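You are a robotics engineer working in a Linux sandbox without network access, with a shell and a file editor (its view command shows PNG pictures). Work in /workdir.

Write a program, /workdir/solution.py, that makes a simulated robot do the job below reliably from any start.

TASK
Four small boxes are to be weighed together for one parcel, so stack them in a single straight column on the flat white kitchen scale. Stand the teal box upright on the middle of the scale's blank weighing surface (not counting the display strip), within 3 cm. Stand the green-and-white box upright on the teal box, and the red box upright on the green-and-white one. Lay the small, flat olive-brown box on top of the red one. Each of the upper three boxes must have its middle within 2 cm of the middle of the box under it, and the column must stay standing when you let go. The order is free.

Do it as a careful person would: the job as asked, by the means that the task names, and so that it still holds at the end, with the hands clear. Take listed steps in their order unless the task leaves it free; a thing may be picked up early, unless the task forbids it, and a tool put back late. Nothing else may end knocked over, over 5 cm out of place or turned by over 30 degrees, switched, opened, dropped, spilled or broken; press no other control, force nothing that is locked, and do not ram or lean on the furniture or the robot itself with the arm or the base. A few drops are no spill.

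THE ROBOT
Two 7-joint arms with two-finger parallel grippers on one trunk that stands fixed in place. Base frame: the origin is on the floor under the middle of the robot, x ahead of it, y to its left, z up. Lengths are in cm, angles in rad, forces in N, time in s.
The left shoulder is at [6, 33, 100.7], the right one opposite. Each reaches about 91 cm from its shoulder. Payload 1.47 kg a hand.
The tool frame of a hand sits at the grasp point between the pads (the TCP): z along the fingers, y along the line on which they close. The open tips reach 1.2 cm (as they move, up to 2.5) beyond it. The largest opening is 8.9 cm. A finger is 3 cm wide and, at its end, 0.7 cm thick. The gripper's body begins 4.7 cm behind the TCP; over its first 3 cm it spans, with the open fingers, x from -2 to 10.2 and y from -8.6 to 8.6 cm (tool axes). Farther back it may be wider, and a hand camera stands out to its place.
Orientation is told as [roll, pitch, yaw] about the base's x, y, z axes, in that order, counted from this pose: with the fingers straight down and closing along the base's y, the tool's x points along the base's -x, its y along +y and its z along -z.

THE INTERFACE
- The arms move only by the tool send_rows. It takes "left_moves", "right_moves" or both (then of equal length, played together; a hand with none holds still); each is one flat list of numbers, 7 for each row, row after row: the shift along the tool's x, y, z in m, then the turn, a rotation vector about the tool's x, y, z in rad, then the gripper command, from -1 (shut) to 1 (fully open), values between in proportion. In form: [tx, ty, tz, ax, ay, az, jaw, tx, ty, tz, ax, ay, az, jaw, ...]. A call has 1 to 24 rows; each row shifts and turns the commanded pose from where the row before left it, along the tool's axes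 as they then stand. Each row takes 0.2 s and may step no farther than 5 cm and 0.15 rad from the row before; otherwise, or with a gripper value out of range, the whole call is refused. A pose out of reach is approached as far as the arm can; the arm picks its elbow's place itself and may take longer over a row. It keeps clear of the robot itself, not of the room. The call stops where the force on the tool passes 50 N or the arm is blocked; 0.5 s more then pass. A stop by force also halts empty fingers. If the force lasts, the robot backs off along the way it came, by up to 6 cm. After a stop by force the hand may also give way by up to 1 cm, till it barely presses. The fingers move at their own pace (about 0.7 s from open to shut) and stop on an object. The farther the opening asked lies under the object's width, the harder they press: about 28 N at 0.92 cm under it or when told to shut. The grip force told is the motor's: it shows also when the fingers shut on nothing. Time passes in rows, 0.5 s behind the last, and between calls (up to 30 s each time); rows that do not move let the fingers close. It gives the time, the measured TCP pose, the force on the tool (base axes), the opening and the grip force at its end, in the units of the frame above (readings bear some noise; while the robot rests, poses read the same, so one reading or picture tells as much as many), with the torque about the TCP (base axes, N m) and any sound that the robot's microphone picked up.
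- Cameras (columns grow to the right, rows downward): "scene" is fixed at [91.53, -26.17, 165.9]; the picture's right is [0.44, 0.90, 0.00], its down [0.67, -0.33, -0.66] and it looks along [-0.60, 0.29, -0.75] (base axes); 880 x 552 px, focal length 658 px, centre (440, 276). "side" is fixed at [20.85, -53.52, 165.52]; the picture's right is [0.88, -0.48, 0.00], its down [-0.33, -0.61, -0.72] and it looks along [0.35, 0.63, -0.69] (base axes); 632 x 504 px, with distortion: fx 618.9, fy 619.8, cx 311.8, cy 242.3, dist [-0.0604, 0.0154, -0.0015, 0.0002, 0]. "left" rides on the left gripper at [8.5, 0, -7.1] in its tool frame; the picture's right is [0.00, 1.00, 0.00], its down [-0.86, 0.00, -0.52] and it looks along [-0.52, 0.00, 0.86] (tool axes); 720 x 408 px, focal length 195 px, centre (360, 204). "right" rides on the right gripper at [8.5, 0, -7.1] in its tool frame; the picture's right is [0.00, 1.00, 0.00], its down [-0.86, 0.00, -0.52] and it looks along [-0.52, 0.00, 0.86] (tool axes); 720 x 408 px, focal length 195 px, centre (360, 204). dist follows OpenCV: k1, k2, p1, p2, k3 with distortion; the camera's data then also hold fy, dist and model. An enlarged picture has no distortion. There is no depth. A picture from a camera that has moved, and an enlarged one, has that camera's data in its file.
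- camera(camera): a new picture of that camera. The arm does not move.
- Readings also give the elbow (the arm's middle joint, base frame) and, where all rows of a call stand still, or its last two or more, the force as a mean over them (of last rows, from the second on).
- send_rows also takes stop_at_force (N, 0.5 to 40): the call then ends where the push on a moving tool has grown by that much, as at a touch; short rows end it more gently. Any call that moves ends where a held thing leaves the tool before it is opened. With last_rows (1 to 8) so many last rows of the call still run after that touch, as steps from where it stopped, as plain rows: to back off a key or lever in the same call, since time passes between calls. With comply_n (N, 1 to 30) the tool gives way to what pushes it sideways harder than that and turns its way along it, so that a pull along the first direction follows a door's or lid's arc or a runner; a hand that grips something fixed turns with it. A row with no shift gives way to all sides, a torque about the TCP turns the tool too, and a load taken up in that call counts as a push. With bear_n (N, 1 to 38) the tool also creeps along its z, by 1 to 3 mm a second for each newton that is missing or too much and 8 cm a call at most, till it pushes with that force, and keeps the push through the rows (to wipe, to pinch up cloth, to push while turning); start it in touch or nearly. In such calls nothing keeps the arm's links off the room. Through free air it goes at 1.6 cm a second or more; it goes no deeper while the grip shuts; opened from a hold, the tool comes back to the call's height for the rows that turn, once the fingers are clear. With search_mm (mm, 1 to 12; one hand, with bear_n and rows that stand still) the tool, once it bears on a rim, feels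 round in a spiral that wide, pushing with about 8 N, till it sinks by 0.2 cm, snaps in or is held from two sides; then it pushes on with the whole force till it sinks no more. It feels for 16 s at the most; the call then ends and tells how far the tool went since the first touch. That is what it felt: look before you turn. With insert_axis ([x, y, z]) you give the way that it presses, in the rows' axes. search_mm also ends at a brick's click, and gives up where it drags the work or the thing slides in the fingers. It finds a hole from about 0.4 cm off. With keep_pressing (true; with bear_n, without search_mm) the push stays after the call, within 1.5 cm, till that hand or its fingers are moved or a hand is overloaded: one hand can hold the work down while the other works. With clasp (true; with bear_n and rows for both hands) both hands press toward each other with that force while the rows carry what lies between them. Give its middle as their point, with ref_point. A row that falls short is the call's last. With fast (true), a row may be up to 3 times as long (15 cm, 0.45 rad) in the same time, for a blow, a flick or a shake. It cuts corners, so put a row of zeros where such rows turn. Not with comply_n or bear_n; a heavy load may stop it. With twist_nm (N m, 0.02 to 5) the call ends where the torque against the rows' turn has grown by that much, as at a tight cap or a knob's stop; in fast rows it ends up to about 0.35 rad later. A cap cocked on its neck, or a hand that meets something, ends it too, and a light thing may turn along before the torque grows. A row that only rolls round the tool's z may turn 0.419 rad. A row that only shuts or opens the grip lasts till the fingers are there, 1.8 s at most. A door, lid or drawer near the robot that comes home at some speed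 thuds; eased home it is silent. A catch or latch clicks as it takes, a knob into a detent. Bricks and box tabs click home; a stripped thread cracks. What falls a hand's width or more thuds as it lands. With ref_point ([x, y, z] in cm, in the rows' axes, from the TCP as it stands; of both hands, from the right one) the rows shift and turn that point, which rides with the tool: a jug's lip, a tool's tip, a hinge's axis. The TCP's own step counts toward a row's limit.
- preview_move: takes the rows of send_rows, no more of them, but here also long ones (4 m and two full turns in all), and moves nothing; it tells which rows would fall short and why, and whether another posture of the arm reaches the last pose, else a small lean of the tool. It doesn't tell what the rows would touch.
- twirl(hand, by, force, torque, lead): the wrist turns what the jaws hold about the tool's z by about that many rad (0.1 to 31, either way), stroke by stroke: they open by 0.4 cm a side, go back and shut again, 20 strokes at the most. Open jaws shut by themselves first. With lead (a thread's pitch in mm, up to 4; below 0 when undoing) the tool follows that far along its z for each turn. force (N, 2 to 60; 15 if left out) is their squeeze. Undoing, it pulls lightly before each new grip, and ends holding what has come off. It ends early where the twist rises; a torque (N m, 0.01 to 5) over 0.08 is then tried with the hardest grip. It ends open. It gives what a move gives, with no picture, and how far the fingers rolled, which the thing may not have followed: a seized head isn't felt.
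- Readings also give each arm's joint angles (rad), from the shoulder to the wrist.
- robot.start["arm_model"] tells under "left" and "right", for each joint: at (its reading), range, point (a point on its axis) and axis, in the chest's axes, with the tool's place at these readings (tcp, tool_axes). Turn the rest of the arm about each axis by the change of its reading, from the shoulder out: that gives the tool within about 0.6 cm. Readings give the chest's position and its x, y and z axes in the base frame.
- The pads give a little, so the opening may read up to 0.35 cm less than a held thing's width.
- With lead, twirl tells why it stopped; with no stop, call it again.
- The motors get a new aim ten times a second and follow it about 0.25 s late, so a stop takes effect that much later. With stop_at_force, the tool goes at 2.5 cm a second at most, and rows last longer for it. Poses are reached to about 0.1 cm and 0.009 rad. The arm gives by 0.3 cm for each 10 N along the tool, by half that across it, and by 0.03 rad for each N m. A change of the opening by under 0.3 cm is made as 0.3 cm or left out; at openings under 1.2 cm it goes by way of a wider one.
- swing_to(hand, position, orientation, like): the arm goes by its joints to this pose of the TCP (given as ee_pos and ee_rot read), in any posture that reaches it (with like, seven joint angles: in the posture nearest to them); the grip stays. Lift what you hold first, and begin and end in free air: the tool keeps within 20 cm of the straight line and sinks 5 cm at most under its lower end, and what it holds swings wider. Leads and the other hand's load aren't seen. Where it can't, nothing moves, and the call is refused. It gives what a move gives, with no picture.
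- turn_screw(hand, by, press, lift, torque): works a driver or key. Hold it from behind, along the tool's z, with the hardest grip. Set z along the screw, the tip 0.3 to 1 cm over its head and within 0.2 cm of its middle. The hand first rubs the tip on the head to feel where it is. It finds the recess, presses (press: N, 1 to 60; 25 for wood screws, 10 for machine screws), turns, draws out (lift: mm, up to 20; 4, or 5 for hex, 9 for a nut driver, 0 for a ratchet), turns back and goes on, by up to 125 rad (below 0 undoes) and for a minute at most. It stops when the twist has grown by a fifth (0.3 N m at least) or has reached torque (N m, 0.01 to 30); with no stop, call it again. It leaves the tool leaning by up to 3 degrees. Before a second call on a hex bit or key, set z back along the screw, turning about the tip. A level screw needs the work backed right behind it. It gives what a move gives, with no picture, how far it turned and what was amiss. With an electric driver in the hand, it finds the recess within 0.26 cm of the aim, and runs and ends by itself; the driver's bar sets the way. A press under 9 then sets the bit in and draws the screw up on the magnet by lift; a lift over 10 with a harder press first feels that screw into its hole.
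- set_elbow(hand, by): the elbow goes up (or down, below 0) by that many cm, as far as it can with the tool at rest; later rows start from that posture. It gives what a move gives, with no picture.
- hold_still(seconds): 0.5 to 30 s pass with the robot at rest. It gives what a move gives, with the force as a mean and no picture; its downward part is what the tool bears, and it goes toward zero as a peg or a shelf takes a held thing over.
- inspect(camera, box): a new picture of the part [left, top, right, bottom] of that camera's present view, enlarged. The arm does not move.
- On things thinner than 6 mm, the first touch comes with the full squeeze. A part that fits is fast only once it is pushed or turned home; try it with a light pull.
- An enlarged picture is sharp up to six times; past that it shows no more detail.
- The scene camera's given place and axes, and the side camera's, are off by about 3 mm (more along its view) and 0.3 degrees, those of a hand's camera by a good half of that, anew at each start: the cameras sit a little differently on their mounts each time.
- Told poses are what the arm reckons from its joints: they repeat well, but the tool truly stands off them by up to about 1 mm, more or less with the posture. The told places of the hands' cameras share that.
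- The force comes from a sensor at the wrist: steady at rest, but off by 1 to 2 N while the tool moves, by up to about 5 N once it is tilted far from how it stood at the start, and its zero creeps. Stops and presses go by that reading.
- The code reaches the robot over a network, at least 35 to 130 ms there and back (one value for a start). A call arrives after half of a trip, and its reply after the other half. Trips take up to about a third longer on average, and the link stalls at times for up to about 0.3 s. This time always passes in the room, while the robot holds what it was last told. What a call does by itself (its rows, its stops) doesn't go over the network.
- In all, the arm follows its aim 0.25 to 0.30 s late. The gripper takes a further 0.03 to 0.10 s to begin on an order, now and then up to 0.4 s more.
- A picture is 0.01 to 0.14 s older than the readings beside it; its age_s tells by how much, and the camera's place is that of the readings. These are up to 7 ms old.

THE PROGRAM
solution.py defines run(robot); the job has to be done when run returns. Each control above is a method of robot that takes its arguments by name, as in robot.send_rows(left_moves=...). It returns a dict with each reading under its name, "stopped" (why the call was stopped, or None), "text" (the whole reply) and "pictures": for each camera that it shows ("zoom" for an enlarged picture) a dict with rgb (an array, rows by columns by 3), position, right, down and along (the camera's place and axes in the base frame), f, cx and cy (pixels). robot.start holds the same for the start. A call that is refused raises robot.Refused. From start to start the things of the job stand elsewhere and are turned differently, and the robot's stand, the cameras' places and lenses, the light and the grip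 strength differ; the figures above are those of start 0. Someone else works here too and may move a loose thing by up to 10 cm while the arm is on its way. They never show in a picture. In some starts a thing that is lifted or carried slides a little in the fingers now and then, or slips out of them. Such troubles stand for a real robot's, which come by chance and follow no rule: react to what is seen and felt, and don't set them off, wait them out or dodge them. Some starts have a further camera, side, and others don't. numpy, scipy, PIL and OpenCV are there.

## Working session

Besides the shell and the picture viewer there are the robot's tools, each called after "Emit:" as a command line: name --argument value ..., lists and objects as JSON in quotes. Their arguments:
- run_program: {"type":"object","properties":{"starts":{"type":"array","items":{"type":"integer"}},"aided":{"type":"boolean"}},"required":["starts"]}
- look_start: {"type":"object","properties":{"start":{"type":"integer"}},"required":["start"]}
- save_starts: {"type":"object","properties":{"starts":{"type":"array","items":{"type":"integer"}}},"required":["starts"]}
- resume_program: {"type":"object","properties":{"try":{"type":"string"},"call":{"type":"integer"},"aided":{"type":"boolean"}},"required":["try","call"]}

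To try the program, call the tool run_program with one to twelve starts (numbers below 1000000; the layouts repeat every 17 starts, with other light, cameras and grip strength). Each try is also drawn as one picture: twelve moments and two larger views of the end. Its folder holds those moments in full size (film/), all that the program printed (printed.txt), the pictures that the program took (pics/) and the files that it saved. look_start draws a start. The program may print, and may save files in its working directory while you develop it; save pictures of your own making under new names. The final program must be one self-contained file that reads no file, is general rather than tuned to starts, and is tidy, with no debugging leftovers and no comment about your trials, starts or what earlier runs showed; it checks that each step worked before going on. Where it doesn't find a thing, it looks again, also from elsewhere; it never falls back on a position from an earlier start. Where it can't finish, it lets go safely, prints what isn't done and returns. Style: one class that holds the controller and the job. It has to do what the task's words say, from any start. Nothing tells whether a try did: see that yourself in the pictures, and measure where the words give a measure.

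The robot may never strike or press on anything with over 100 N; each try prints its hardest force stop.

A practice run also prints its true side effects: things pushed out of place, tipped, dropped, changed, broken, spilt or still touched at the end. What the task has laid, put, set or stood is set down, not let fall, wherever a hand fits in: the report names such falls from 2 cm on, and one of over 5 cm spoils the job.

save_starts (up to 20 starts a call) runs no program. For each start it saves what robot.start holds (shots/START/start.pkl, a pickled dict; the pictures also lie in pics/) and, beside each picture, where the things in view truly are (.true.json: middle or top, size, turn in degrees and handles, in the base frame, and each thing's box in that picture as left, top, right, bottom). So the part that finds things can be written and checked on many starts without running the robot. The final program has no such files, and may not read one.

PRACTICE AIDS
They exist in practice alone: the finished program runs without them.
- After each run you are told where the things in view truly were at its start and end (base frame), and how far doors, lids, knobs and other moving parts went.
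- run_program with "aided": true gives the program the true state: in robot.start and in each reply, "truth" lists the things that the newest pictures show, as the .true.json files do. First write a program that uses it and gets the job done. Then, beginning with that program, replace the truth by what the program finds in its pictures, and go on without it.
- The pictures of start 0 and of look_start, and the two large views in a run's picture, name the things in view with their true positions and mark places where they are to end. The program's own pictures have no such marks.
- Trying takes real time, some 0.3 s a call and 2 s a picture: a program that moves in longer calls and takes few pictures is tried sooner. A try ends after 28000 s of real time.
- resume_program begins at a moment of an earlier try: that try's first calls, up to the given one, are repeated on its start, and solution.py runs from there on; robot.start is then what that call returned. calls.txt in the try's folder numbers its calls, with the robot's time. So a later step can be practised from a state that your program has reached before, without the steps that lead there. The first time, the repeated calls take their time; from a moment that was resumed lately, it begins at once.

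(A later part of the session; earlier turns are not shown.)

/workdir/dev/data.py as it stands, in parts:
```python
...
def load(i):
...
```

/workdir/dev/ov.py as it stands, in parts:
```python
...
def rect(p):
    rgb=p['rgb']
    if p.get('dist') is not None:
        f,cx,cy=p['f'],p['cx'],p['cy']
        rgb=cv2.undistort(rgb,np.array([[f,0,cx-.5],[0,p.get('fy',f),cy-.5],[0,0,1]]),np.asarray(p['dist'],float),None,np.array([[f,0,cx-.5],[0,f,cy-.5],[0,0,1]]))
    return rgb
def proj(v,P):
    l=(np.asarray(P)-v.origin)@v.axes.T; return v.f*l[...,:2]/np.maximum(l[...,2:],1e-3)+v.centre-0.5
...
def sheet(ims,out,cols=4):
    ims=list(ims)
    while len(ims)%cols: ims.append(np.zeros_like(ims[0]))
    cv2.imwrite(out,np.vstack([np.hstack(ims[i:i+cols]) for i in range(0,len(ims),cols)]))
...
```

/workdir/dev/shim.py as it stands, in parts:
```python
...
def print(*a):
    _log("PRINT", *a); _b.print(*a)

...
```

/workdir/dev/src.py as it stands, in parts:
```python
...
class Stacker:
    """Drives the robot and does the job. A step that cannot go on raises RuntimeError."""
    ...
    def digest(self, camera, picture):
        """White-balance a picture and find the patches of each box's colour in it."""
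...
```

```bash
cd /workdir; cat dev/t_elbow2.py; cat dev/ov.py; cat dev/show.py; cat dev/tr.sh; cat dev/data.py; cat dev/t_plan.py; ls runs
```

```text
import sys,glob; sys.path.insert(0,'/workdir/dev')
from ov import *
def fk(start,h,q):
    m=start['arm_model'][h]; P=np.array(m['point']);A=np.array(m['axis']); T=np.eye(4); pts=[];ax=[]
    for p,a,d in zip(P,A,np.array(q)-m['at']):
        pts.append(apply(T,p)); ax.append(T[:3,:3]@a); R=turn(a,d); T=T@make_pose(R,p-R@p)
    C=np.array(start['chest axes']); c=np.array(start['chest position'])
    return np.array(pts)@C+c,np.array(ax)@C,apply(T,m['tcp'])@C+c
if __name__=='__main__':
  for run in ['010_start%d'%k for k in range(6)]:
    o,start,R=loadrun(run); seen=set(); out=[]
    for x in R.values():
        rd=x[4]['readings']; o.readings=rd
        for h in HANDS:
            key=(h,tuple(np.round(np.array(rd[h+'_ee_pos'][:2])/4)))
            if key in seen or x[0]>140: continue
            seen.add(key); T=o.tcp(h); p=o.posture(h,T[None]); S=o.arms[h].shoulder; q=rd[h+'_joint angles']
            line=unit(p.wrist[0]-S); up=unit(Z-line*line[2]); side=np.cross(up,line)*np.sign(S[1]); e=np.array(rd[h+'_elbow'])-S
            out.append(f"{h[0]}({T[0,3]:.0f},{T[1,3]:.0f},{T[2,3]:.0f}) sw{np.degrees(np.arctan2(e@side,e@up)):.0f} q{q[0]:.1f},{q[1]:.1f},{q[2]:.1f}")
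            if run=='010_start5' and x[0]==85 and h=='right':
                pts,ax,t=fk(start,h,q); red=make_pose(turn(Z,-.77),[57,-12.6,111.3])
                fore=pts[4]-np.linspace(0,34,9)[:,None]*ax[4]*np.sign(ax[4]@(pts[4]-pts[3]))
                dbg=(pts[3:],t,block_distance(fore,red,SIZE['red']/2),ax[5])
    print(run,' | '.join(out))
  print(*dbg,sep='\n')
import pickle,sys,importlib,numpy as np,cv2
sys.path.insert(0,'/workdir/dev')
import src
from src import *
np.set_printoptions(precision=2,suppress=True,linewidth=200)
def loadrun(run):
    start,reps=pickle.load(open(f'/workdir/runs/{run}/replies.pkl','rb'))
    o=Stacker(Record(start=start)); o.counter=92.0; o.counter_weight=1000
    return o,start,{x[0]:x for x in reps}
def pic(x): return list(x[3]['pictures'].values())[0]
def rect(p):
    rgb=p['rgb']
    if p.get('dist') is not None:
        f,cx,cy=p['f'],p['cx'],p['cy']
        rgb=cv2.undistort(rgb,np.array([[f,0,cx-.5],[0,p.get('fy',f),cy-.5],[0,0,1]]),np.asarray(p['dist'],float),None,np.array([[f,0,cx-.5],[0,f,cy-.5],[0,0,1]]))
    return rgb
def proj(v,P):
    l=(np.asarray(P)-v.origin)@v.axes.T; return v.f*l[...,:2]/np.maximum(l[...,2:],1e-3)+v.centre-0.5
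def crop(p,v,name,poses,centre,size=360,span=9,mask=True):
    c=proj(v,centre); d=((centre-v.origin)@v.axes[2]); k=size/2/(span*v.f/max(d,5))
    M=np.array([[k,0,size/2-k*c[0]],[0,k,size/2-k*c[1]]])
    im=cv2.warpAffine(np.ascontiguousarray(rect(p)[...,::-1]),M,(size,size),flags=cv2.INTER_CUBIC)
    if mask:
        for pa in v.patches[name]:
            for q in proj(v,v.origin+pa.outline*10)@M[:,:2].T+M[:,2]:
                if (abs(q)<2000).all(): cv2.circle(im,tuple(int(round(a)) for a in q),1,(255,0,255),-1)
    for pose,col in poses:
        C=lattice(*[(-.5,.5)]*3); q=proj(v,apply(pose,C*SIZE[name]))@M[:,:2].T+M[:,2]
        for i in range(8):
            for j in range(i):
                if np.abs(C[i]-C[j]).sum()==1: cv2.line(im,tuple(np.clip(q[i],-3e3,3e3).round().astype(int).tolist()),tuple(np.clip(q[j],-3e3,3e3).round().astype(int).tolist()),col,1,cv2.LINE_AA)
        t=proj(v,apply(pose,[0,0,SIZE[name][2]/2]))@M[:,:2].T+M[:,2]; cv2.circle(im,tuple(np.clip(t,-3e3,3e3).round().astype(int).tolist()),4,col,1)
    return im
def sheet(ims,out,cols=4):
    ims=list(ims)
    while len(ims)%cols: ims.append(np.zeros_like(ims[0]))
    cv2.imwrite(out,np.vstack([np.hstack(ims[i:i+cols]) for i in range(0,len(ims),cols)]))
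KEY={'teal':'jar','green':'jelly','red':'jelly','olive':'tooth'}
def truth_near(r,name,near):
    c=[x for x in r['truth'] if x['name'].startswith(KEY[name])]
    return min(c,key=lambda x:np.linalg.norm(np.array(x['centre'])-near)) if c else None
def tpose(x): return make_pose(turn(Z,np.radians(x['yaw'])),x['centre'])

def cam(p):
    return 'left' if p['rgb'].shape[0]==408 else 'scene'
def dig(o,p): return o.digest(cam(p),p)
def yaw(p): return np.degrees(np.arctan2(p[1,0],p[0,0]))
import sys; sys.path.insert(0,'/workdir/dev')
from ov import *
run=sys.argv[1]; o,start,R=loadrun(run); ims=[]
for n in map(int,sys.argv[2:]):
    x=R[n]; p=pic(x); v=o.digest(x[2]['camera'],p); im=np.ascontiguousarray(rect(p)[...,::-1])
    k=min(530/im.shape[1],360/im.shape[0]); im=cv2.resize(im,None,fx=k,fy=k,interpolation=cv2.INTER_AREA)
    C=lattice(*[(-.5,.5)]*3)
    for name,pose in x[4]['boxes'].items():
        if x[4]['load'] and x[4]['load']['name']==name: continue
        q=(proj(v,apply(pose,C*SIZE[name]))+.5)*k
        for i in range(8):
            for j in range(i):
                if np.abs(C[i]-C[j]).sum()==1 and np.abs(q).max()<3000: cv2.line(im,tuple(q[i].astype(int).tolist()),tuple(q[j].astype(int).tolist()),(0,255,255),1)
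    pad=np.zeros((360,530,3),np.uint8); pad[:im.shape[0],:im.shape[1]]=im; cv2.putText(pad,str(n),(4,18),0,.6,(0,0,255),2); ims.append(pad)
    print(n,x[2]['camera'],[(t['name'][:3],t['centre'],t['yaw'],t['tilt']) for t in x[3].get('truth') or [] if 'box' in t['name']])
sheet(ims,'/workdir/dev/m1.png',3)
#!/bin/sh
# usage: tr.sh RUN FROM TO   (call numbers)
awk -v a=$2 -v b=$3 '{ if ($1 ~ /^[0-9]+$/) n=$1; if (n>=a && n<=b) print }' /workdir/runs/$1/trace.txt | grep -v "TEXT clock\|every row is in reach\|camera {'camera': 's" | sed "s/{'tilt': /tilt /; s/'foot_top_z'://; s/jelly powder box/jelly/; s/send_rows //; s/'stop_at_force'/F/" | cut -c1-${4:-200}
import pickle, json, glob, numpy as np
from scipy.spatial.transform import Rotation as Rot
def T(p,yaw):
    M=np.eye(4); M[:3,:3]=Rot.from_euler('z',yaw,degrees=True).as_matrix(); M[:3,3]=p; return M
def load(i):
    s=pickle.load(open(f'/workdir/shots/{i}/start.pkl','rb'))
    tr={}
    for t in json.load(open(f'/workdir/shots/{i}/pics/000_scene.true.json'))['things']:
        n=t['name']
        if n=='jar lid box': tr['teal']=T(t['centre'],t['yaw'])
        if n=='toothpick box': tr['olive']=T(t['centre'],t['yaw'])
        if n=='jelly powder box': tr['red' if abs(t['yaw'])<45 else 'green']=T(t['centre'],t['yaw'])
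        if n=='kitchen scale pan': tr['pan']=T(t['top'],t['yaw']-90)
    return s,tr
SIZE=dict(teal=(7.5,4,7.5),green=(8.5,3,7),red=(8.5,3,7),olive=(7.5,4.5,2.5))
import sys,time; sys.path.insert(0,'dev')
import data
from src import *
np.set_printoptions(precision=2,suppress=True,linewidth=200)
ids=list(map(int,sys.argv[1:])) or range(17)
def lean(g): return np.degrees(np.arctan2(g.pose[2,0],-g.pose[2,2]))
for i in ids:
    s,tr=data.load(i); o=Stacker(Record(start=s)); t=time.time()
    o.get_bearings(); t1=time.time()
    near=min(np.linalg.norm(o.boxes[n][:2,3]-o.scale[:2,3]) for n in ORDER)
    o.choose_column_yaw(); t2=time.time()
    out=[]
    for n in ORDER:
        mv=o.stacking_moves(n,o.boxes,o.place_in_column(n))
        if mv:
            m=mv[0]; out.append(f'{m.hand[0]}{lean(m.grip):.0f} w{m.grip.width} d{m.grip.depth:.1f} o{m.opening:.1f} c{m.cost:.1f}({len(mv)})')
        else: out.append(f'{n}: NONE')
        o.boxes[n]=o.place_in_column(n)
    print(i,f'near {near:.0f} yaw {np.degrees(o.column_yaw):.0f}',' | '.join(out),f'{t1-t:.1f} {t2-t1:.1f} {time.time()-t2:.1f}')
002_start0
003_start0
006_start1
007_start1
007_start2
007_start3
007_start4
007_start5
007_start6
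008_start2
008_start3
008_start4
008_start6
009_start101
009_start102
009_start103
009_start104
009_start105
009_start106
009_start107
009_start108
009_start109
009_start110
009_start111
009_start112
010_start0
010_start1
010_start2
010_start3
010_start4
010_start5
```

```bash
cd /workdir; python3 - <<'E'
import pickle, numpy as np
np.set_printoptions(precision=2, suppress=True, linewidth=200)
s=pickle.load(open('shots/0/start.pkl','rb'))
for h in ('left','right'):
    m=s['arm_model'][h]
    for k,v in m.items(): print(h,k,np.array(v))
print([k for k in s if k not in ('pictures','arm_model')])
print(s['text'][:1500])
E
grep "MOVE\|PRINT\|EXAMINE \|WRONG" runs/010_start5/trace.txt | cut -c1-220 | head -80
```

```text
left at [ 0.98 -0.31 -0.33  1.51 -0.11  1.92 -2.51]
left range [[-3.05  3.05]
 [-2.02  2.06]
 [-3.05  3.05]
 [-0.05  3.16]
 [-3.05  3.05]
 [-1.66  3.11]
 [-3.05  3.05]]
left point [[ 6.   33.    0.  ]
 [ 6.   33.    0.  ]
 [ 1.05 40.43 27.9 ]
 [ 5.1  37.46 29.42]
 [29.49 20.78 48.39]
 [29.49 20.78 48.39]
 [35.63 16.31 38.69]]
left axis [[ 0.    0.   -1.  ]
 [ 0.83  0.55  0.  ]
 [ 0.17 -0.25 -0.95]
 [ 0.61  0.78 -0.1 ]
 [-0.76  0.55 -0.34]
 [ 0.59  0.81 -0.  ]
 [ 0.    0.    1.  ]]
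left slides [False False False False False False False]
left tcp [35.62 16.31 23.71]
left tool_axes [[-1. -0.  0.]
 [-0.  1. -0.]
 [-0. -0. -1.]]
right at [ 0.61 -0.2   0.15  1.37  0.03  1.97 -2.38]
right range [[-3.05  3.05]
 [-2.02  2.06]
 [-3.05  3.05]
 [-0.05  3.16]
 [-3.05  3.05]
 [-1.66  3.11]
 [-3.05  3.05]]
right point [[  6.   -33.     0.  ]
 [  6.   -33.     0.  ]
 [  1.22 -36.31  28.72]
 [  4.97 -32.79  29.75]
 [ 25.51 -12.89  50.13]
 [ 25.51 -12.89  50.13]
 [ 31.05  -7.67  40.43]]
right axis [[ 0.    0.    1.  ]
 [-0.57  0.82  0.  ]
 [-0.16 -0.11  0.98]
 [-0.68  0.73 -0.03]
 [ 0.67  0.64  0.39]
 [-0.69  0.72 -0.  ]
 [ 0.   -0.   -1.  ]]
right slides [False False False False False False False]
right tcp [31.08 -7.69 25.45]
right tool_axes [[-1. -0. -0.]
 [-0.  1. -0.]
 [ 0. -0. -1.]]
['stopped', 'text', 'clock', 'left_ee_pos', 'left_ee_rot', 'left_contact_force', 'left_ft_torque', 'left_gripper_width', 'left_grasp_force', 'left_joint angles', 'left_elbow', 'right_ee_pos', 'right_ee_rot', 'right_contact_force', 'right_ft_torque', 'right_gripper_width', 'right_grasp_force', 'right_joint angles', 'right_elbow', 'chest position', 'chest axes']
clock: 0.0
left_ee_pos: [35.63, 16.31, 124.42]
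left_ee_rot: [0.0, 0.0, 0.0]
left_contact_force: [0.0, 0.0, 0.0]
left_ft_torque: [0.0, 0.0, 0.0]
left_gripper_width: 8.88
left_grasp_force: 0.2
left_joint angles: [0.983, -0.311, -0.333, 1.513, -0.106, 1.922, -2.513]
left_elbow: [5.09, 37.51, 130.11]
right_ee_pos: [31.06, -7.71, 126.14]
right_ee_rot: [-0.002, -0.002, 0.002]
right_contact_force: [0.0, 0.0, 0.0]
right_ft_torque: [0.0, 0.0, 0.0]
right_gripper_width: 8.88
right_grasp_force: 0.0
right_joint angles: [0.606, -0.201, 0.147, 1.372, 0.028, 1.967, -2.382]
right_elbow: [5.0, -32.79, 130.4]
chest position: [0.01, 0.0, 100.7]
chest axes: [[1.0, -0.0002, 0.0], [0.0002, 1.0, 0.0], [0.0, 0.0, 1.0]]
  MOVE teal right lean 0 w 4.0 d 4.9 open 6.6 rel 6.6 cost 0.0 stack [ 55.33 -14.    97.14] up[0. 0. 1.] yaw-45 cpu 6.0
  MOVE green left lean 32 w 3.0 d 5.1 open 5.6 rel 5.6 cost 1.0 stack [ 55.39 -14.04 104.44] up[-0.  0.  1.] yaw-45 cpu 1.4
  MOVE red left lean 32 w 3.0 d 5.1 open 5.6 rel 5.6 cost 1.1 stack [ 55.15 -13.9  111.54] up[-0. -0.  1.] yaw135 cpu 0.4
  MOVE olive right lean 32 w 4.5 d 1.9 open 7.1 rel 7.1 cost 1.2 stack [ 55.   -13.82 116.36] up[0. 0. 1.] yaw-45 cpu 2.0
  MOVED red
  EXAMINE [ 57.08 -12.3  110.97]
     teal [ 55.39 -14.04  97.36] up[ 0. -0.  1.] yaw-45  WRONG true [57.1, -17.3, 97.5] yaw 137.0 tilt 0
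     green [ 55.15 -13.9  104.61] up[-0. -0.  1.] yaw-45  WRONG true [56.8, -17.1, 104.8] yaw -44.0 tilt 0
  EXAMINE [ 59.84 -10.95  95.11]
  MOVE green right lean 12 w 3.0 d 4.9 open 5.6 rel 5.6 cost 1.0 counter [52.    6.   95.31] up[0. 0. 1.] yaw-15 cpu 5.6
  MOVED green
PRINT The green box or the column is not as it was last seen; planning again.
  EXAMINE [ 56.81 -17.29 104.61]
  MOVE green right lean 0 w 3.0 d 5.0 open 5.6 rel 5.6 cost 0.0 stack [ 55.39 -14.04 104.61] up[ 0. -0.  1.] yaw135 cpu 0.2
  MOVED teal
PRINT The place for the green box is not as it was last seen.
  EXAMINE [ 56.79 -17.29  97.37]
  MOVE teal right lean 12 w 4.0 d 3.8 open 6.6 rel 6.6 cost 5.0 counter [62.    2.   95.57] up[0. 0. 1.] yaw-133 cpu 12.0
  MOVE red left lean 45 w 7.0 d 2.4 open 8.9 rel 8.9 cost 9.2 counter [58.   10.   96.07] up[1. 0. 0.] yaw-14 cpu 6.4
  MOVE teal right lean 12 w 4.0 d 4.9 open 6.6 rel 6.6 cost 0.3 stack [ 55.33 -14.    97.36] up[0. 0. 1.] yaw-179 cpu 4.6
  MOVE green right lean 24 w 3.0 d 5.0 open 5.6 rel 5.6 cost 1.7 stack [ 55.45 -14.18 104.62] up[-0. -0.  1.] yaw1 cpu 0.5
  MOVE red right lean -25 w 3.0 d 5.4 open 5.6 rel 5.6 cost 2.2 counter [52.    6.   95.34] up[0. 0. 1.] yaw-129 cpu 5.1
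  MOVE red right lean 12 w 3.0 d 4.9 open 5.6 rel 5.6 cost 0.1 stack [ 55.38 -14.25 111.64] up[-0. -0.  1.] yaw-179 cpu 0.3
  MOVE olive right lean 32 w 4.5 d 1.9 open 7.1 rel 7.1 cost 1.2 stack [ 55.29 -14.24 116.42] up[-0.  0.  1.] yaw1 cpu 0.6
  MOVED red
     red [ 39.52 -23.73  95.36] up[0. 0. 1.] yaw-54  WRONG true [55.3, -14.2, 104.8] yaw -179.0 tilt 0
  EXAMINE [ 39.52 -23.73  95.36]
     red [ 43.09 -21.46 100.43] up[0. 0. 1.] yaw-16  WRONG true [55.3, -14.2, 104.8] yaw -179.0 tilt 0
  MOVE olive right lean 12 w 4.5 d 1.9 open 7.1 rel 7.1 cost 1.0 counter [52.    4.   93.11] up[0. 0. 1.] yaw1 cpu 4.1
  MOVED teal
  MOVED green
  MOVED red
PRINT The place for the olive box is not as it was last seen.
  EXAMINE [ 55.5  -17.42  95.66]
     teal [ 55.06 -17.52  94.9 ] up[ 0.  1. -0.] yaw-179  WRONG true [55.4, -17.3, 95.8] yaw -178.0 tilt 90
  EXAMINE [55.1   2.37 93.36]
  MOVE teal right lean -25 w 7.5 d 3.4 open 8.9 rel 8.9 cost 8.1 counter [62.   16.   95.61] up[-0. -0.  1.] yaw-179 cpu 9.7
PRINT Leaving the teal box for another look: it is not between the fingers.
  EXAMINE [ 55.41 -17.32  95.61]
     teal [ 55.15 -17.43  95.11] up[-0.11  0.99  0.02] yaw-179  WRONG true [55.4, -17.3, 95.8] yaw -178.0 tilt 90
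  MOVE red left lean -25 w 7.0 d 2.4 open 8.9 rel 8.9 cost 4.6 counter [52.    2.   96.06] up[1. 0. 0.] yaw-60 cpu 3.7
     teal [ 55.15 -17.43  95.12] up[-0.11  0.99  0.02] yaw-179  WRONG true [55.4, -17.3, 95.8] yaw -178.0 tilt 90
  MOVE red right lean -25 w 3.0 d 5.4 open 5.6 rel 5.6 cost 2.9 counter [52.    2.   95.32] up[ 0. -0.  1.] yaw-165 cpu 5.8
  MOVE red right lean -0 w 3.0 d 5.0 open 5.6 rel 5.6 cost 1.0 counter [52.    2.   95.32] up[0. 0. 1.] yaw-165 cpu 6.7
     teal [ 55.15 -17.43  95.13] up[-0.11  0.99  0.02] yaw-179  WRONG true [55.4, -17.3, 95.8] yaw -178.0 tilt 90
  MOVE red right lean 0 w 3.0 d 5.0 open 5.6 rel 5.6 cost 1.0 counter [52.    2.   95.33] up[ 0. -0.  1.] yaw-165 cpu 6.7
     teal [ 55.15 -17.43  95.14] up[-0.11  0.99  0.02] yaw-179  WRONG true [55.4, -17.3, 95.8] yaw -178.0 tilt 90
  MOVE red right lean 0 w 3.0 d 5.0 open 5.6 rel 5.6 cost 1.0 counter [52.    2.   95.34] up[-0.  0.  1.] yaw-166 cpu 6.6
     teal [ 55.15 -17.43  95.15] up[-0.11  0.99  0.02] yaw-179  WRONG true [55.4, -17.3, 95.8] yaw -178.0 tilt 90
  MOVE red right lean 0 w 3.0 d 5.0 open 5.6 rel 5.6 cost 1.0 counter [52.    2.   95.35] up[-0. -0.  1.] yaw-165 cpu 6.5
  MOVE red right lean 0 w 3.0 d 5.0 open 5.6 rel 5.6 cost 1.0 counter [52.    2.   95.36] up[ 0. -0.  1.] yaw-165 cpu 5.6
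  MOVE red right lean -0 w 3.0 d 5.0 open 5.6 rel 5.6 cost 1.0 counter [52.    2.   95.37] up[-0.  0.  1.] yaw-165 cpu 6.3
  MOVE red right lean 0 w 3.0 d 5.0 open 5.6 rel 5.6 cost 1.0 counter [52.    2.   95.37] up[-0.  0.  1.] yaw-165 cpu 6.7
  MOVE red right lean 0 w 3.0 d 5.0 open 5.6 rel 5.6 cost 1.0 counter [52.    2.   95.38] up[-0.  0.  1.] yaw-166 cpu 6.3
  MOVE red right lean 0 w 3.0 d 5.0 open 5.6 rel 5.6 cost 1.0 counter [52.    2.   95.39] up[-0.  0.  1.] yaw-166 cpu 6.1
  MOVE red right lean 0 w 3.0 d 5.0 open 5.6 rel 5.6 cost 1.0 counter [52.    2.   95.39] up[-0. -0.  1.] yaw-165 cpu 6.1
  MOVE red right lean 0 w 3.0 d 5.0 open 5.6 rel 5.6 cost 1.0 counter [52.   2.  95.4] up[0. 0. 1.] yaw-166 cpu 6.1
  MOVE red right lean 0 w 3.0 d 5.0 open 5.6 rel 5.6 cost 1.0 counter [52.   2.  95.4] up[ 0. -0.  1.] yaw-165 cpu 6.6
  MOVE red right lean 0 w 3.0 d 5.0 open 5.6 rel 5.6 cost 1.0 counter [52.    2.   95.41] up[ 0. -0.  1.] yaw-165 cpu 6.2
PRINT Cannot finish: too many attempts
PRINT Not in place: teal, green, red, olive
```

```bash
cd /workdir; python3 dev/t_elbow2.py | tail -14 | cut -c1-900; sh dev/tr.sh 010_start5 72 100 190; python3 dev/show.py 010_start5 84 85 86 2>&1 | cut -c1-300
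```

```text
010_start0 l(28,56,108) sw36 q0.1,-0.7,-0.6 | r(56,-4,103) sw2 q0.5,0.4,0.1 | r(50,-19,104) sw0 q0.4,-0.0,-0.1 | r(61,8,103) sw5 q0.3,0.5,0.2 | r(49,-19,111) sw-11 q0.1,-0.5,0.3 | r(48,16,103) sw23 q0.5,0.6,0.6 | r(49,9,101) sw14 q0.2,0.4,0.6 | r(28,-56,108) sw28 q-0.0,-0.7,-0.5
010_start1 l(28,56,108) sw47 q0.3,-0.8,-0.7 | r(45,12,103) sw1 q0.7,0.3,0.1 | r(28,-56,108) sw35 q0.1,-0.7,-0.6 | l(48,20,107) sw1 q0.4,-0.1,-0.1 | l(45,17,107) sw1 q0.5,-0.2,-0.1 | l(45,21,103) sw6 q0.5,-0.3,-0.3 | l(55,-8,104) sw-1 q0.7,0.4,-0.0 | l(68,12,103) sw1 q0.1,0.6,0.1 | l(67,20,104) sw-1 q0.4,0.1,-0.2 | l(43,43,102) sw-7 q-0.2,-0.3,0.2 | l(43,42,95) sw-5 q-0.2,-0.3,0.3
010_start2 l(28,56,108) sw40 q0.2,-0.8,-0.7 | r(44,7,103) sw4 q0.6,0.3,0.2 | r(28,-56,108) sw33 q0.1,-0.7,-0.6 | l(47,13,107) sw0 q0.5,-0.1,-0.0 | l(47,17,107) sw-0 q0.4,-0.1,0.0 | r(44,14,104) sw3 q0.7,0.3,0.1 | r(55,-14,105) sw-0 q0.6,0.1,-0.1 | l(67,3,104) sw42 q2.8,-0.8,-2.1 | l(55,-13,112) sw39 q3.1,-0.6,-1.9 | l(69,18,104) sw27 q2.3,-0.4,-1.9 | r(46,24,102) sw-15 q1.2,0.5,-0.4
010_start3 l(28,56,108) sw45 q0.3,-0.8,-0.7 | r(56,2,103) sw-3 q0.6,0.4,-0.1 | r(56,-16,106) sw0 q0.5,-0.0,-0.2 | r(28,-56,108) sw45 q0.3,-0.8,-0.7 | r(57,-9,109) sw-9 q0.7,0.3,-0.4 | r(59,-14,109) sw-20 q0.9,0.4,-0.7 | r(60,-19,109) sw43 q2.6,-0.6,-1.8 | r(60,-25,109) sw17 q2.7,-0.3,-2.3 | r(55,-19,104) sw15 q2.4,-0.2,-2.0 | r(68,-0,103) sw64 q2.9,-1.0,-1.9 | r(68,10,103) sw-24 q1.1,0.7,-0.7 | r(50,16,101) sw48 q3.1,-0.8,-1.9
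010_start4 l(28,56,108) sw43 q0.2,-0.8,-0.7 | r(44,6,103) sw1 q0.7,0.2,0.1 | r(50,-9,104) sw-1 q0.6,0.1,-0.1 | l(64,16,103) sw-21 q0.7,0.5,-0.7 | r(28,-56,108) sw59 q0.5,-1.0,-0.8 | l(50,-9,111) sw-19 q1.3,0.4,-0.8 | l(56,29,103) sw19 q1.1,-0.4,-0.9 | l(40,41,101) sw16 q0.6,-0.6,-0.5 | l(51,21,104) sw12 q1.0,-0.3,-0.6 | l(53,26,105) sw20 q1.8,-0.3,-1.5 | l(50,23,105) sw47 q1.9,-0.7,-1.3 | l(49,26,101) sw15 q1.1,-0.4,-0.7
010_start5 l(28,56,108) sw29 q-0.0,-0.7,-0.5 | r(53,2,103) sw-11 q0.9,0.4,-0.4 | r(55,-14,104) sw-12 q1.1,0.2,-0.8 | l(65,2,103) sw-11 q0.5,0.5,-0.3 | r(28,-56,108) sw77 q0.8,-1.2,-0.8 | l(55,-13,111) sw-9 q1.1,0.3,-0.4 | l(67,20,103) sw-8 q1.0,0.2,-0.8 | r(55,18,103) sw67 q3.1,-1.0,-1.7 | r(54,-12,123) sw36 q1.8,-0.5,-1.0 | r(54,-16,122) sw26 q1.4,-0.4,-0.8 | l(58,-5,106) sw-4 q0.9,0.2,-0.3 | l(53,-9,110) sw1 q0.7,0.2,0.1 | r(55,-14,113) sw-21 q1.5,0.3,-1.3 | r(57,-20,116) sw35 q2.6,-0.4,-1.9
[[ 31.86 -29.83 115.13]
 [ 50.8   -0.61 119.68]
 [ 50.8   -0.61 119.68]
 [ 54.23  10.34 115.19]]
[ 54.66  18.27 102.49]
[10.23  8.47  7.47  8.53 11.22 14.66 18.42 22.24 26.1 ]
[-0.91  0.37  0.2 ]
72 left 24 {F: 2.5} t=114.5 [ 54.43 -13.23 114.87] [0.   0.56 2.36] [-1.5  0.7 -0.5] 2.9 26.9  
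73 left 24 {F: 2.5} t=118.3 [ 54.35 -13.17 113.02] [0.   0.56 2.36] [-1.4  0.6  0.5] 2.9 26.9 STOP stopped in row 16 (left hand): the force on the tool changed by as much as was asked; the c
74 left 1 {} t=119.5 [ 54.36 -13.17 113.02] [0.   0.56 2.36] [-1.4  0.5  0.2] 5.56 0.0  
75 left 7 {} t=121.5 [ 54.36 -13.12 119.81] [0.   0.56 2.36] [-1.3  1.   0.3] 5.56 0.0  
76 camera {'camera': 'left'} t=None
  SEEN counter 91.81 scale [ 55.33 -14.  ] unseen  unsettled  built 3
     red [ 55.   -13.82 111.61] up[-0. -0.  1.] yaw135
80 left 22 {} t=128.3 [ 27.89  55.94 107.75] [-0.    0.    1.74] [ 0.1  0.  -0.2] 5.56 0.0  
  MOVE olive right lean 32 w 4.5 d 1.9 open 7.1 rel 7.1 cost 1.2 stack [ 55.   -13.82 116.36] up[0. 0. 1.] yaw-45 cpu 2.0
82 right 1 {} t=130.5 [ 27.9  -55.95 107.88] [-0.   -0.   -1.74] [ 0.3  0.5 -0.1] 7.1 0.1  
84 right 24 {} t=136.9 [ 54.55  18.31 102.51] [ 0.01  0.56 -1.6 ] [0.1 1.1 0.1] 7.1 0.1  
85 camera {'camera': 'right'} t=None
  MOVED red
  SEEN counter 91.81 scale [ 55.33 -13.67] unseen  unsettled {'red'} built 2
     red [ 57.08 -12.3  110.97] up[0. 0. 1.] yaw-48
  EXAMINE [ 57.08 -12.3  110.97]
89 right 24 {} t=144.0 [ 28.05 -55.53 106.16] [-0.01  0.   -1.74] [ 0.1  0.2 -0.7] 7.1 0.0  
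90 right 1 {} t=144.8 [ 27.98 -56.13 107.49] [-0.02 -0.01 -1.75] [-0.3  0.1 -0.5] 7.1 0.0  
91 inspect {'camera': 'scene', 'box': [69, 99, 571, 414]} t=None
92 inspect {'camera': 'side', 'box': [211, 167, 582, 463]} t=None
93 right 1 {} t=146.1 [ 28.   -56.1  107.54] [-0.02 -0.01 -1.75] [ 0.   0.2 -0.2] 8.89 0.0  
95 right 18 {} t=150.8 [ 54.91 -14.74 121.9 ] [-0.19  0.45  3.1 ] [-0.2  0.4  0.5] 8.89 0.0  
97 right 8 {} t=153.2 [ 53.53 -12.42 122.56] [ 0.21  0.46 -2.31] [-0.3  0.5  0.2] 8.89 0.1  
98 camera {'camera': 'right'} t=None
100 right 14 {} t=156.9 [ 53.64 -16.48 121.86] [-0.47  0.18  2.31] [-0.3  0.3  0.1] 8.89 0.0  
Traceback (most recent call last):
  File "/workdir/dev/show.py", line 5, in <module>
    x=R[n]; p=pic(x); v=o.digest(x[2]['camera'],p); im=np.ascontiguousarray(rect(p)[...,::-1])
      ~^^^
KeyError: 84
```

```bash
cd /workdir; python3 - <<'E'
import sys; sys.path.insert(0,'dev')
import data, cv2, numpy as np
from ov import *
ims=[]
for i in (1,4):
    s,tr=data.load(i); o=Stacker(Record(start=s))
    print(i,tr['pan'][:3,3], list(s['pictures']))
    for c in ('scene','left'):
        p=s['pictures'][c]; v=o.digest(c,p); im=np.ascontiguousarray(rect(p)[...,::-1])
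        for a in np.radians(np.arange(0,75,8)):
            for z,col in ((92,(0,0,255)),(104,(255,0,0))):
                q=proj(v,[6+46*np.cos(a),33+46*np.sin(a),z]); cv2.circle(im,tuple(int(x) for x in q),3,col,-1)
        pad=np.zeros((552,880,3),np.uint8); pad[:im.shape[0],:im.shape[1]]=im[:552,:880]; ims.append(pad)
sheet(ims,'dev/m1.png',2)
E
```

```text
1 [55.2 -9.  93.8] ['scene', 'right', 'left', 'side']
4 [50.2 -9.  93.8] ['scene', 'right', 'left', 'side']
```

View /workdir/dev/m1.png

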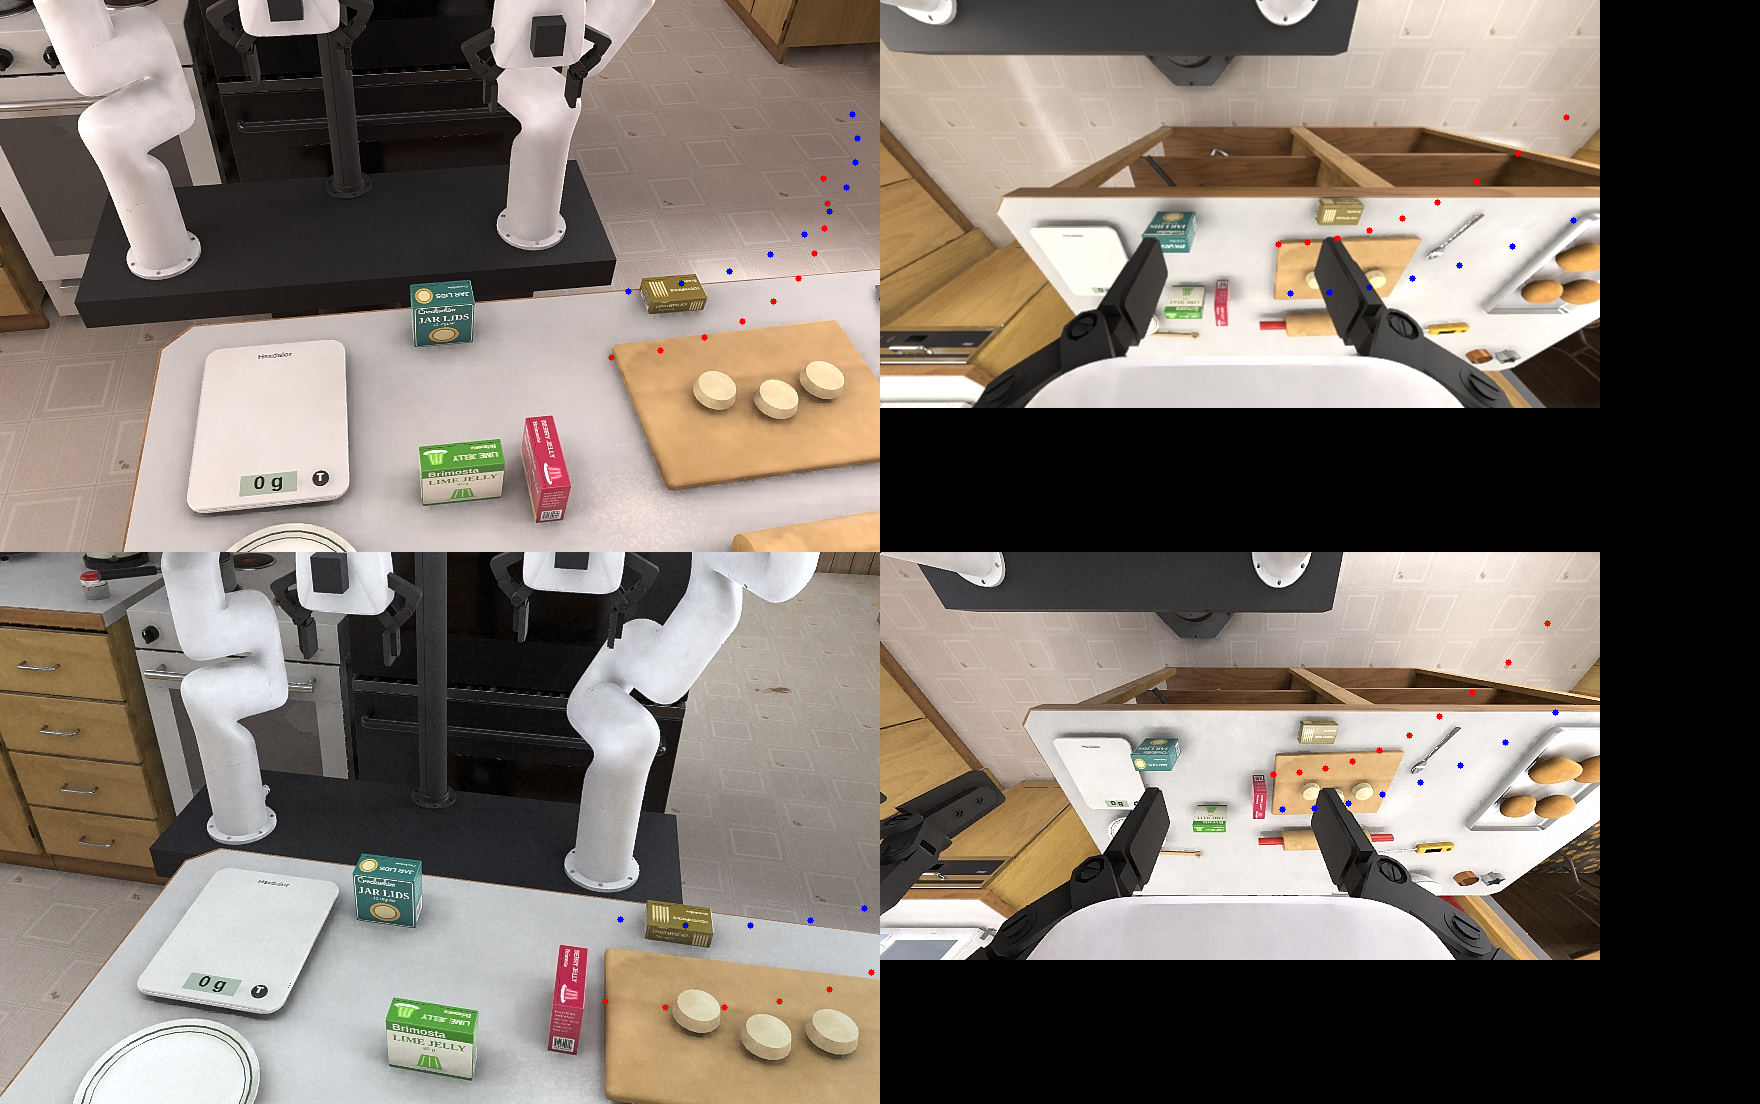

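```bash
cd /workdir; grep -n "MOVED red" -B8 -A4 runs/010_start5/trace.txt | sed -n 14,40p | cut -c1-180; grep -n "between the fingers" -B8 runs/010_start5/trace.txt | cut -c1-180
```

```text
--
480-357 camera {'camera': 'scene'} t=None
481-358 camera {'camera': 'side'} t=None
482-  SEEN counter 91.86 scale [ 55.33 -14.  ] unseen  unsettled  built 4
483-     olive [ 55.1  -14.27 116.41] up[ 0. -0.  1.] yaw1
484-359 preview_move every row is in reach
485-360 send_rows right 18 {} t=549.4 [ 27.98 -55.91 107.72] [-0.01  0.   -1.74] [ 0.3  0.2 -0.3] 7.07 0.0  
486-361 inspect {'camera': 'scene', 'box': [84, 140, 550, 432]} t=None
487-362 inspect {'camera': 'side', 'box': [204, 214, 556, 494]} t=None
488:  MOVED red
489-  SEEN counter 91.86 scale [ 55. -14.] unseen  unsettled {'red'} built 2
490-     red [ 39.52 -23.73  95.36] up[0. 0. 1.] yaw-54  WRONG true [55.3, -14.2, 104.8] yaw -179.0 tilt 0
491-  EXAMINE [ 39.52 -23.73  95.36]
492-363 inspect {'camera': 'scene', 'box': [125, 139, 498, 373]} t=None
--
518-385 send_rows right 2 {} t=579.9 [ 54.55 -14.45 118.11] [ 0.    0.21 -3.12] [-0.2  0.1 -0.1] 4.41 26.7  
519-386 preview_move every row is in reach
520-387 send_rows right 15 {} t=583.7 [ 51.72   4.1  102.47] [ 0.    0.2  -3.13] [0.4 0.  0.1] 4.65 25.0  
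521-388 camera {'camera': 'right'} t=None
522-389 camera {'camera': 'scene'} t=None
523-390 camera {'camera': 'side'} t=None
524-  MOVED teal
525-  MOVED green
526:  MOVED red
527-  SEEN counter 91.86 scale [ 55.33 -14.  ] unseen  unsettled {'teal', 'red', 'green'} built 0
528-     teal [ 55.5  -17.42  95.66] up[0. 1. 0.] yaw-179
529-     green [55.09 -9.43 95.16] up[0. 1. 0.] yaw-179
584-431 send_rows right 14 {} t=651.8 [ 55.05 -17.17 101.12] [ 0.   -0.43 -1.56] [-0.4  0.2 -1.1] 8.89 0.1  
585-432 camera {'camera': 'right'} t=None
586-433 camera {'camera': 'scene'} t=None
587-434 camera {'camera': 'side'} t=None
588-  SEEN counter 91.86 scale [ 55.33 -14.  ] unseen  unsettled  built 0
589-435 send_rows right 3 {} t=654.1 [ 55.34 -16.98 102.12] [ 0.   -0.43 -1.56] [-0.1  0.  -0.5] 8.89 0.0  
590-436 send_rows right 15 {'stop_at_force': 4.0} t=657.7 [ 55.36 -16.98  96.45] [ 0.   -0.43 -1.56] [-0.3  0.1 -0.5] 8.89 0.0  
591-437 camera {'camera': 'right'} t=None
592:PRINT Leaving the teal box for another look: it is not between the fingers.
```

```bash
cd /workdir; python3 dev/show.py 010_start5 361 362 388 389 432 437 2>&1 | cut -c1-330; sed -n 492,520p runs/010_start5/trace.txt | cut -c1-170
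```

```text
361 scene [('jar', [55.5, -14.2, 97.5], -179.0, 0), ('jel', [55.3, -14.2, 104.8], -179.0, 0), ('jel', [55.2, -14.2, 111.8], 1.0, 0), ('too', [55.1, -14.3, 116.5], -179.0, 0)]
362 side [('jar', [55.5, -14.2, 97.5], -179.0, 0), ('jel', [55.3, -14.2, 104.8], -179.0, 0), ('jel', [55.2, -14.2, 111.8], 1.0, 0), ('too', [55.1, -14.3, 116.5], -179.0, 0)]
388 right [('jar', [55.4, -17.3, 95.8], -178.0, 90), ('jel', [55.0, -9.2, 95.3], -179.0, 90), ('jel', [55.1, 2.4, 93.5], 15.0, 90), ('too', [52.2, 4.1, 105.2], -178.0, 7)]
389 scene [('jar', [55.4, -17.3, 95.8], -178.0, 90), ('jel', [55.0, -9.2, 95.3], -179.0, 90), ('jel', [55.1, 2.4, 93.5], 15.0, 90), ('too', [52.2, 4.1, 105.2], -178.0, 7)]
432 right [('jar', [55.4, -17.3, 95.8], -178.0, 90), ('jel', [55.0, -9.2, 95.3], -179.0, 90), ('jel', [55.1, 2.4, 93.5], 15.0, 90), ('too', [48.3, 11.9, 93.2], 175.0, 0)]
437 right [('jar', [55.4, -17.3, 95.8], -178.0, 90), ('jel', [55.0, -9.2, 95.3], -179.0, 90), ('jel', [55.1, 2.4, 93.5], 15.0, 90), ('too', [48.3, 11.9, 93.2], 175.0, 0)]
363 inspect {'camera': 'scene', 'box': [125, 139, 498, 373]} t=None
364 inspect {'camera': 'side', 'box': [91, 227, 438, 504]} t=None
365 send_rows right 1 {} t=551.5 [ 28.04 -56.02 107.69] [-0.01  0.   -1.74] [ 0.2  0.7 -0.7] 8.89 0.1  
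366 preview_move every row is in reach
367 send_rows right 14 {} t=555.2 [ 42.53 -23.67 107.17] [0.   0.   3.14] [ 0.1  0.1 -0.3] 8.89 0.0  
368 camera {'camera': 'right'} t=None
369 preview_move every row is in reach
370 send_rows right 14 {} t=558.8 [ 39.5  -20.75 107.15] [-0.01  0.   -1.57] [-0.4  0.4 -0.2] 8.89 0.1  
371 camera {'camera': 'right'} t=None
  EXAMINED counter 91.86 scale [ 55. -14.] unseen  unsettled  built 2
     red [ 43.09 -21.46 100.43] up[0. 0. 1.] yaw-16  WRONG true [55.3, -14.2, 104.8] yaw -179.0 tilt 0
372 preview_move every row is in reach
373 send_rows right 12 {} t=562.6 [ 28.01 -55.94 107.72] [ 0.    0.   -1.74] [ 0.3  0.3 -0.3] 8.89 0.1  
374 preview_move every row is in reach
  MOVE olive right lean 12 w 4.5 d 1.9 open 7.1 rel 7.1 cost 1.0 counter [52.    4.   93.11] up[0. 0. 1.] yaw1 cpu 4.1
375 send_rows right 1 {} t=567.8 [ 28.03 -55.93 107.73] [ 0.    0.   -1.74] [ 0.   0.2 -0.5] 7.07 0.1  
376 preview_move every row is in reach
377 send_rows right 18 {} t=572.5 [ 54.71 -14.21 121.84] [ 0.    0.21 -3.13] [-0.6 -0.2 -0.2] 7.07 0.1  
378 camera {'camera': 'right'} t=None
379 camera {'camera': 'scene'} t=None
380 camera {'camera': 'side'} t=None
  SEEN counter 91.86 scale [ 55.33 -14.  ] unseen  unsettled  built 2
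381 send_rows right 3 {} t=574.4 [ 54.54 -14.43 121.83] [ 0.    0.21 -3.12] [ 0.3  0.  -0.4] 7.07 0.0  
382 send_rows right 10 {'stop_at_force': 4.0} t=577.0 [ 54.56 -14.41 118.08] [ 0.    0.21 -3.12] [-0.2  0.  -0.3] 7.07 0.1  
383 camera {'camera': 'right'} t=None
384 send_rows right 1 {} t=578.9 [ 54.55 -14.45 118.11] [ 0.    0.21 -3.12] [-0.3  0.1 -0.5] 4.41 26.3  
385 send_rows right 2 {} t=579.9 [ 54.55 -14.45 118.11] [ 0.    0.21 -3.12] [-0.2  0.1 -0.1] 4.41 26.7  
386 preview_move every row is in reach
387 send_rows right 15 {} t=583.7 [ 51.72   4.1  102.47] [ 0.    0.2  -3.13] [0.4 0.  0.1] 4.65 25.0  
```

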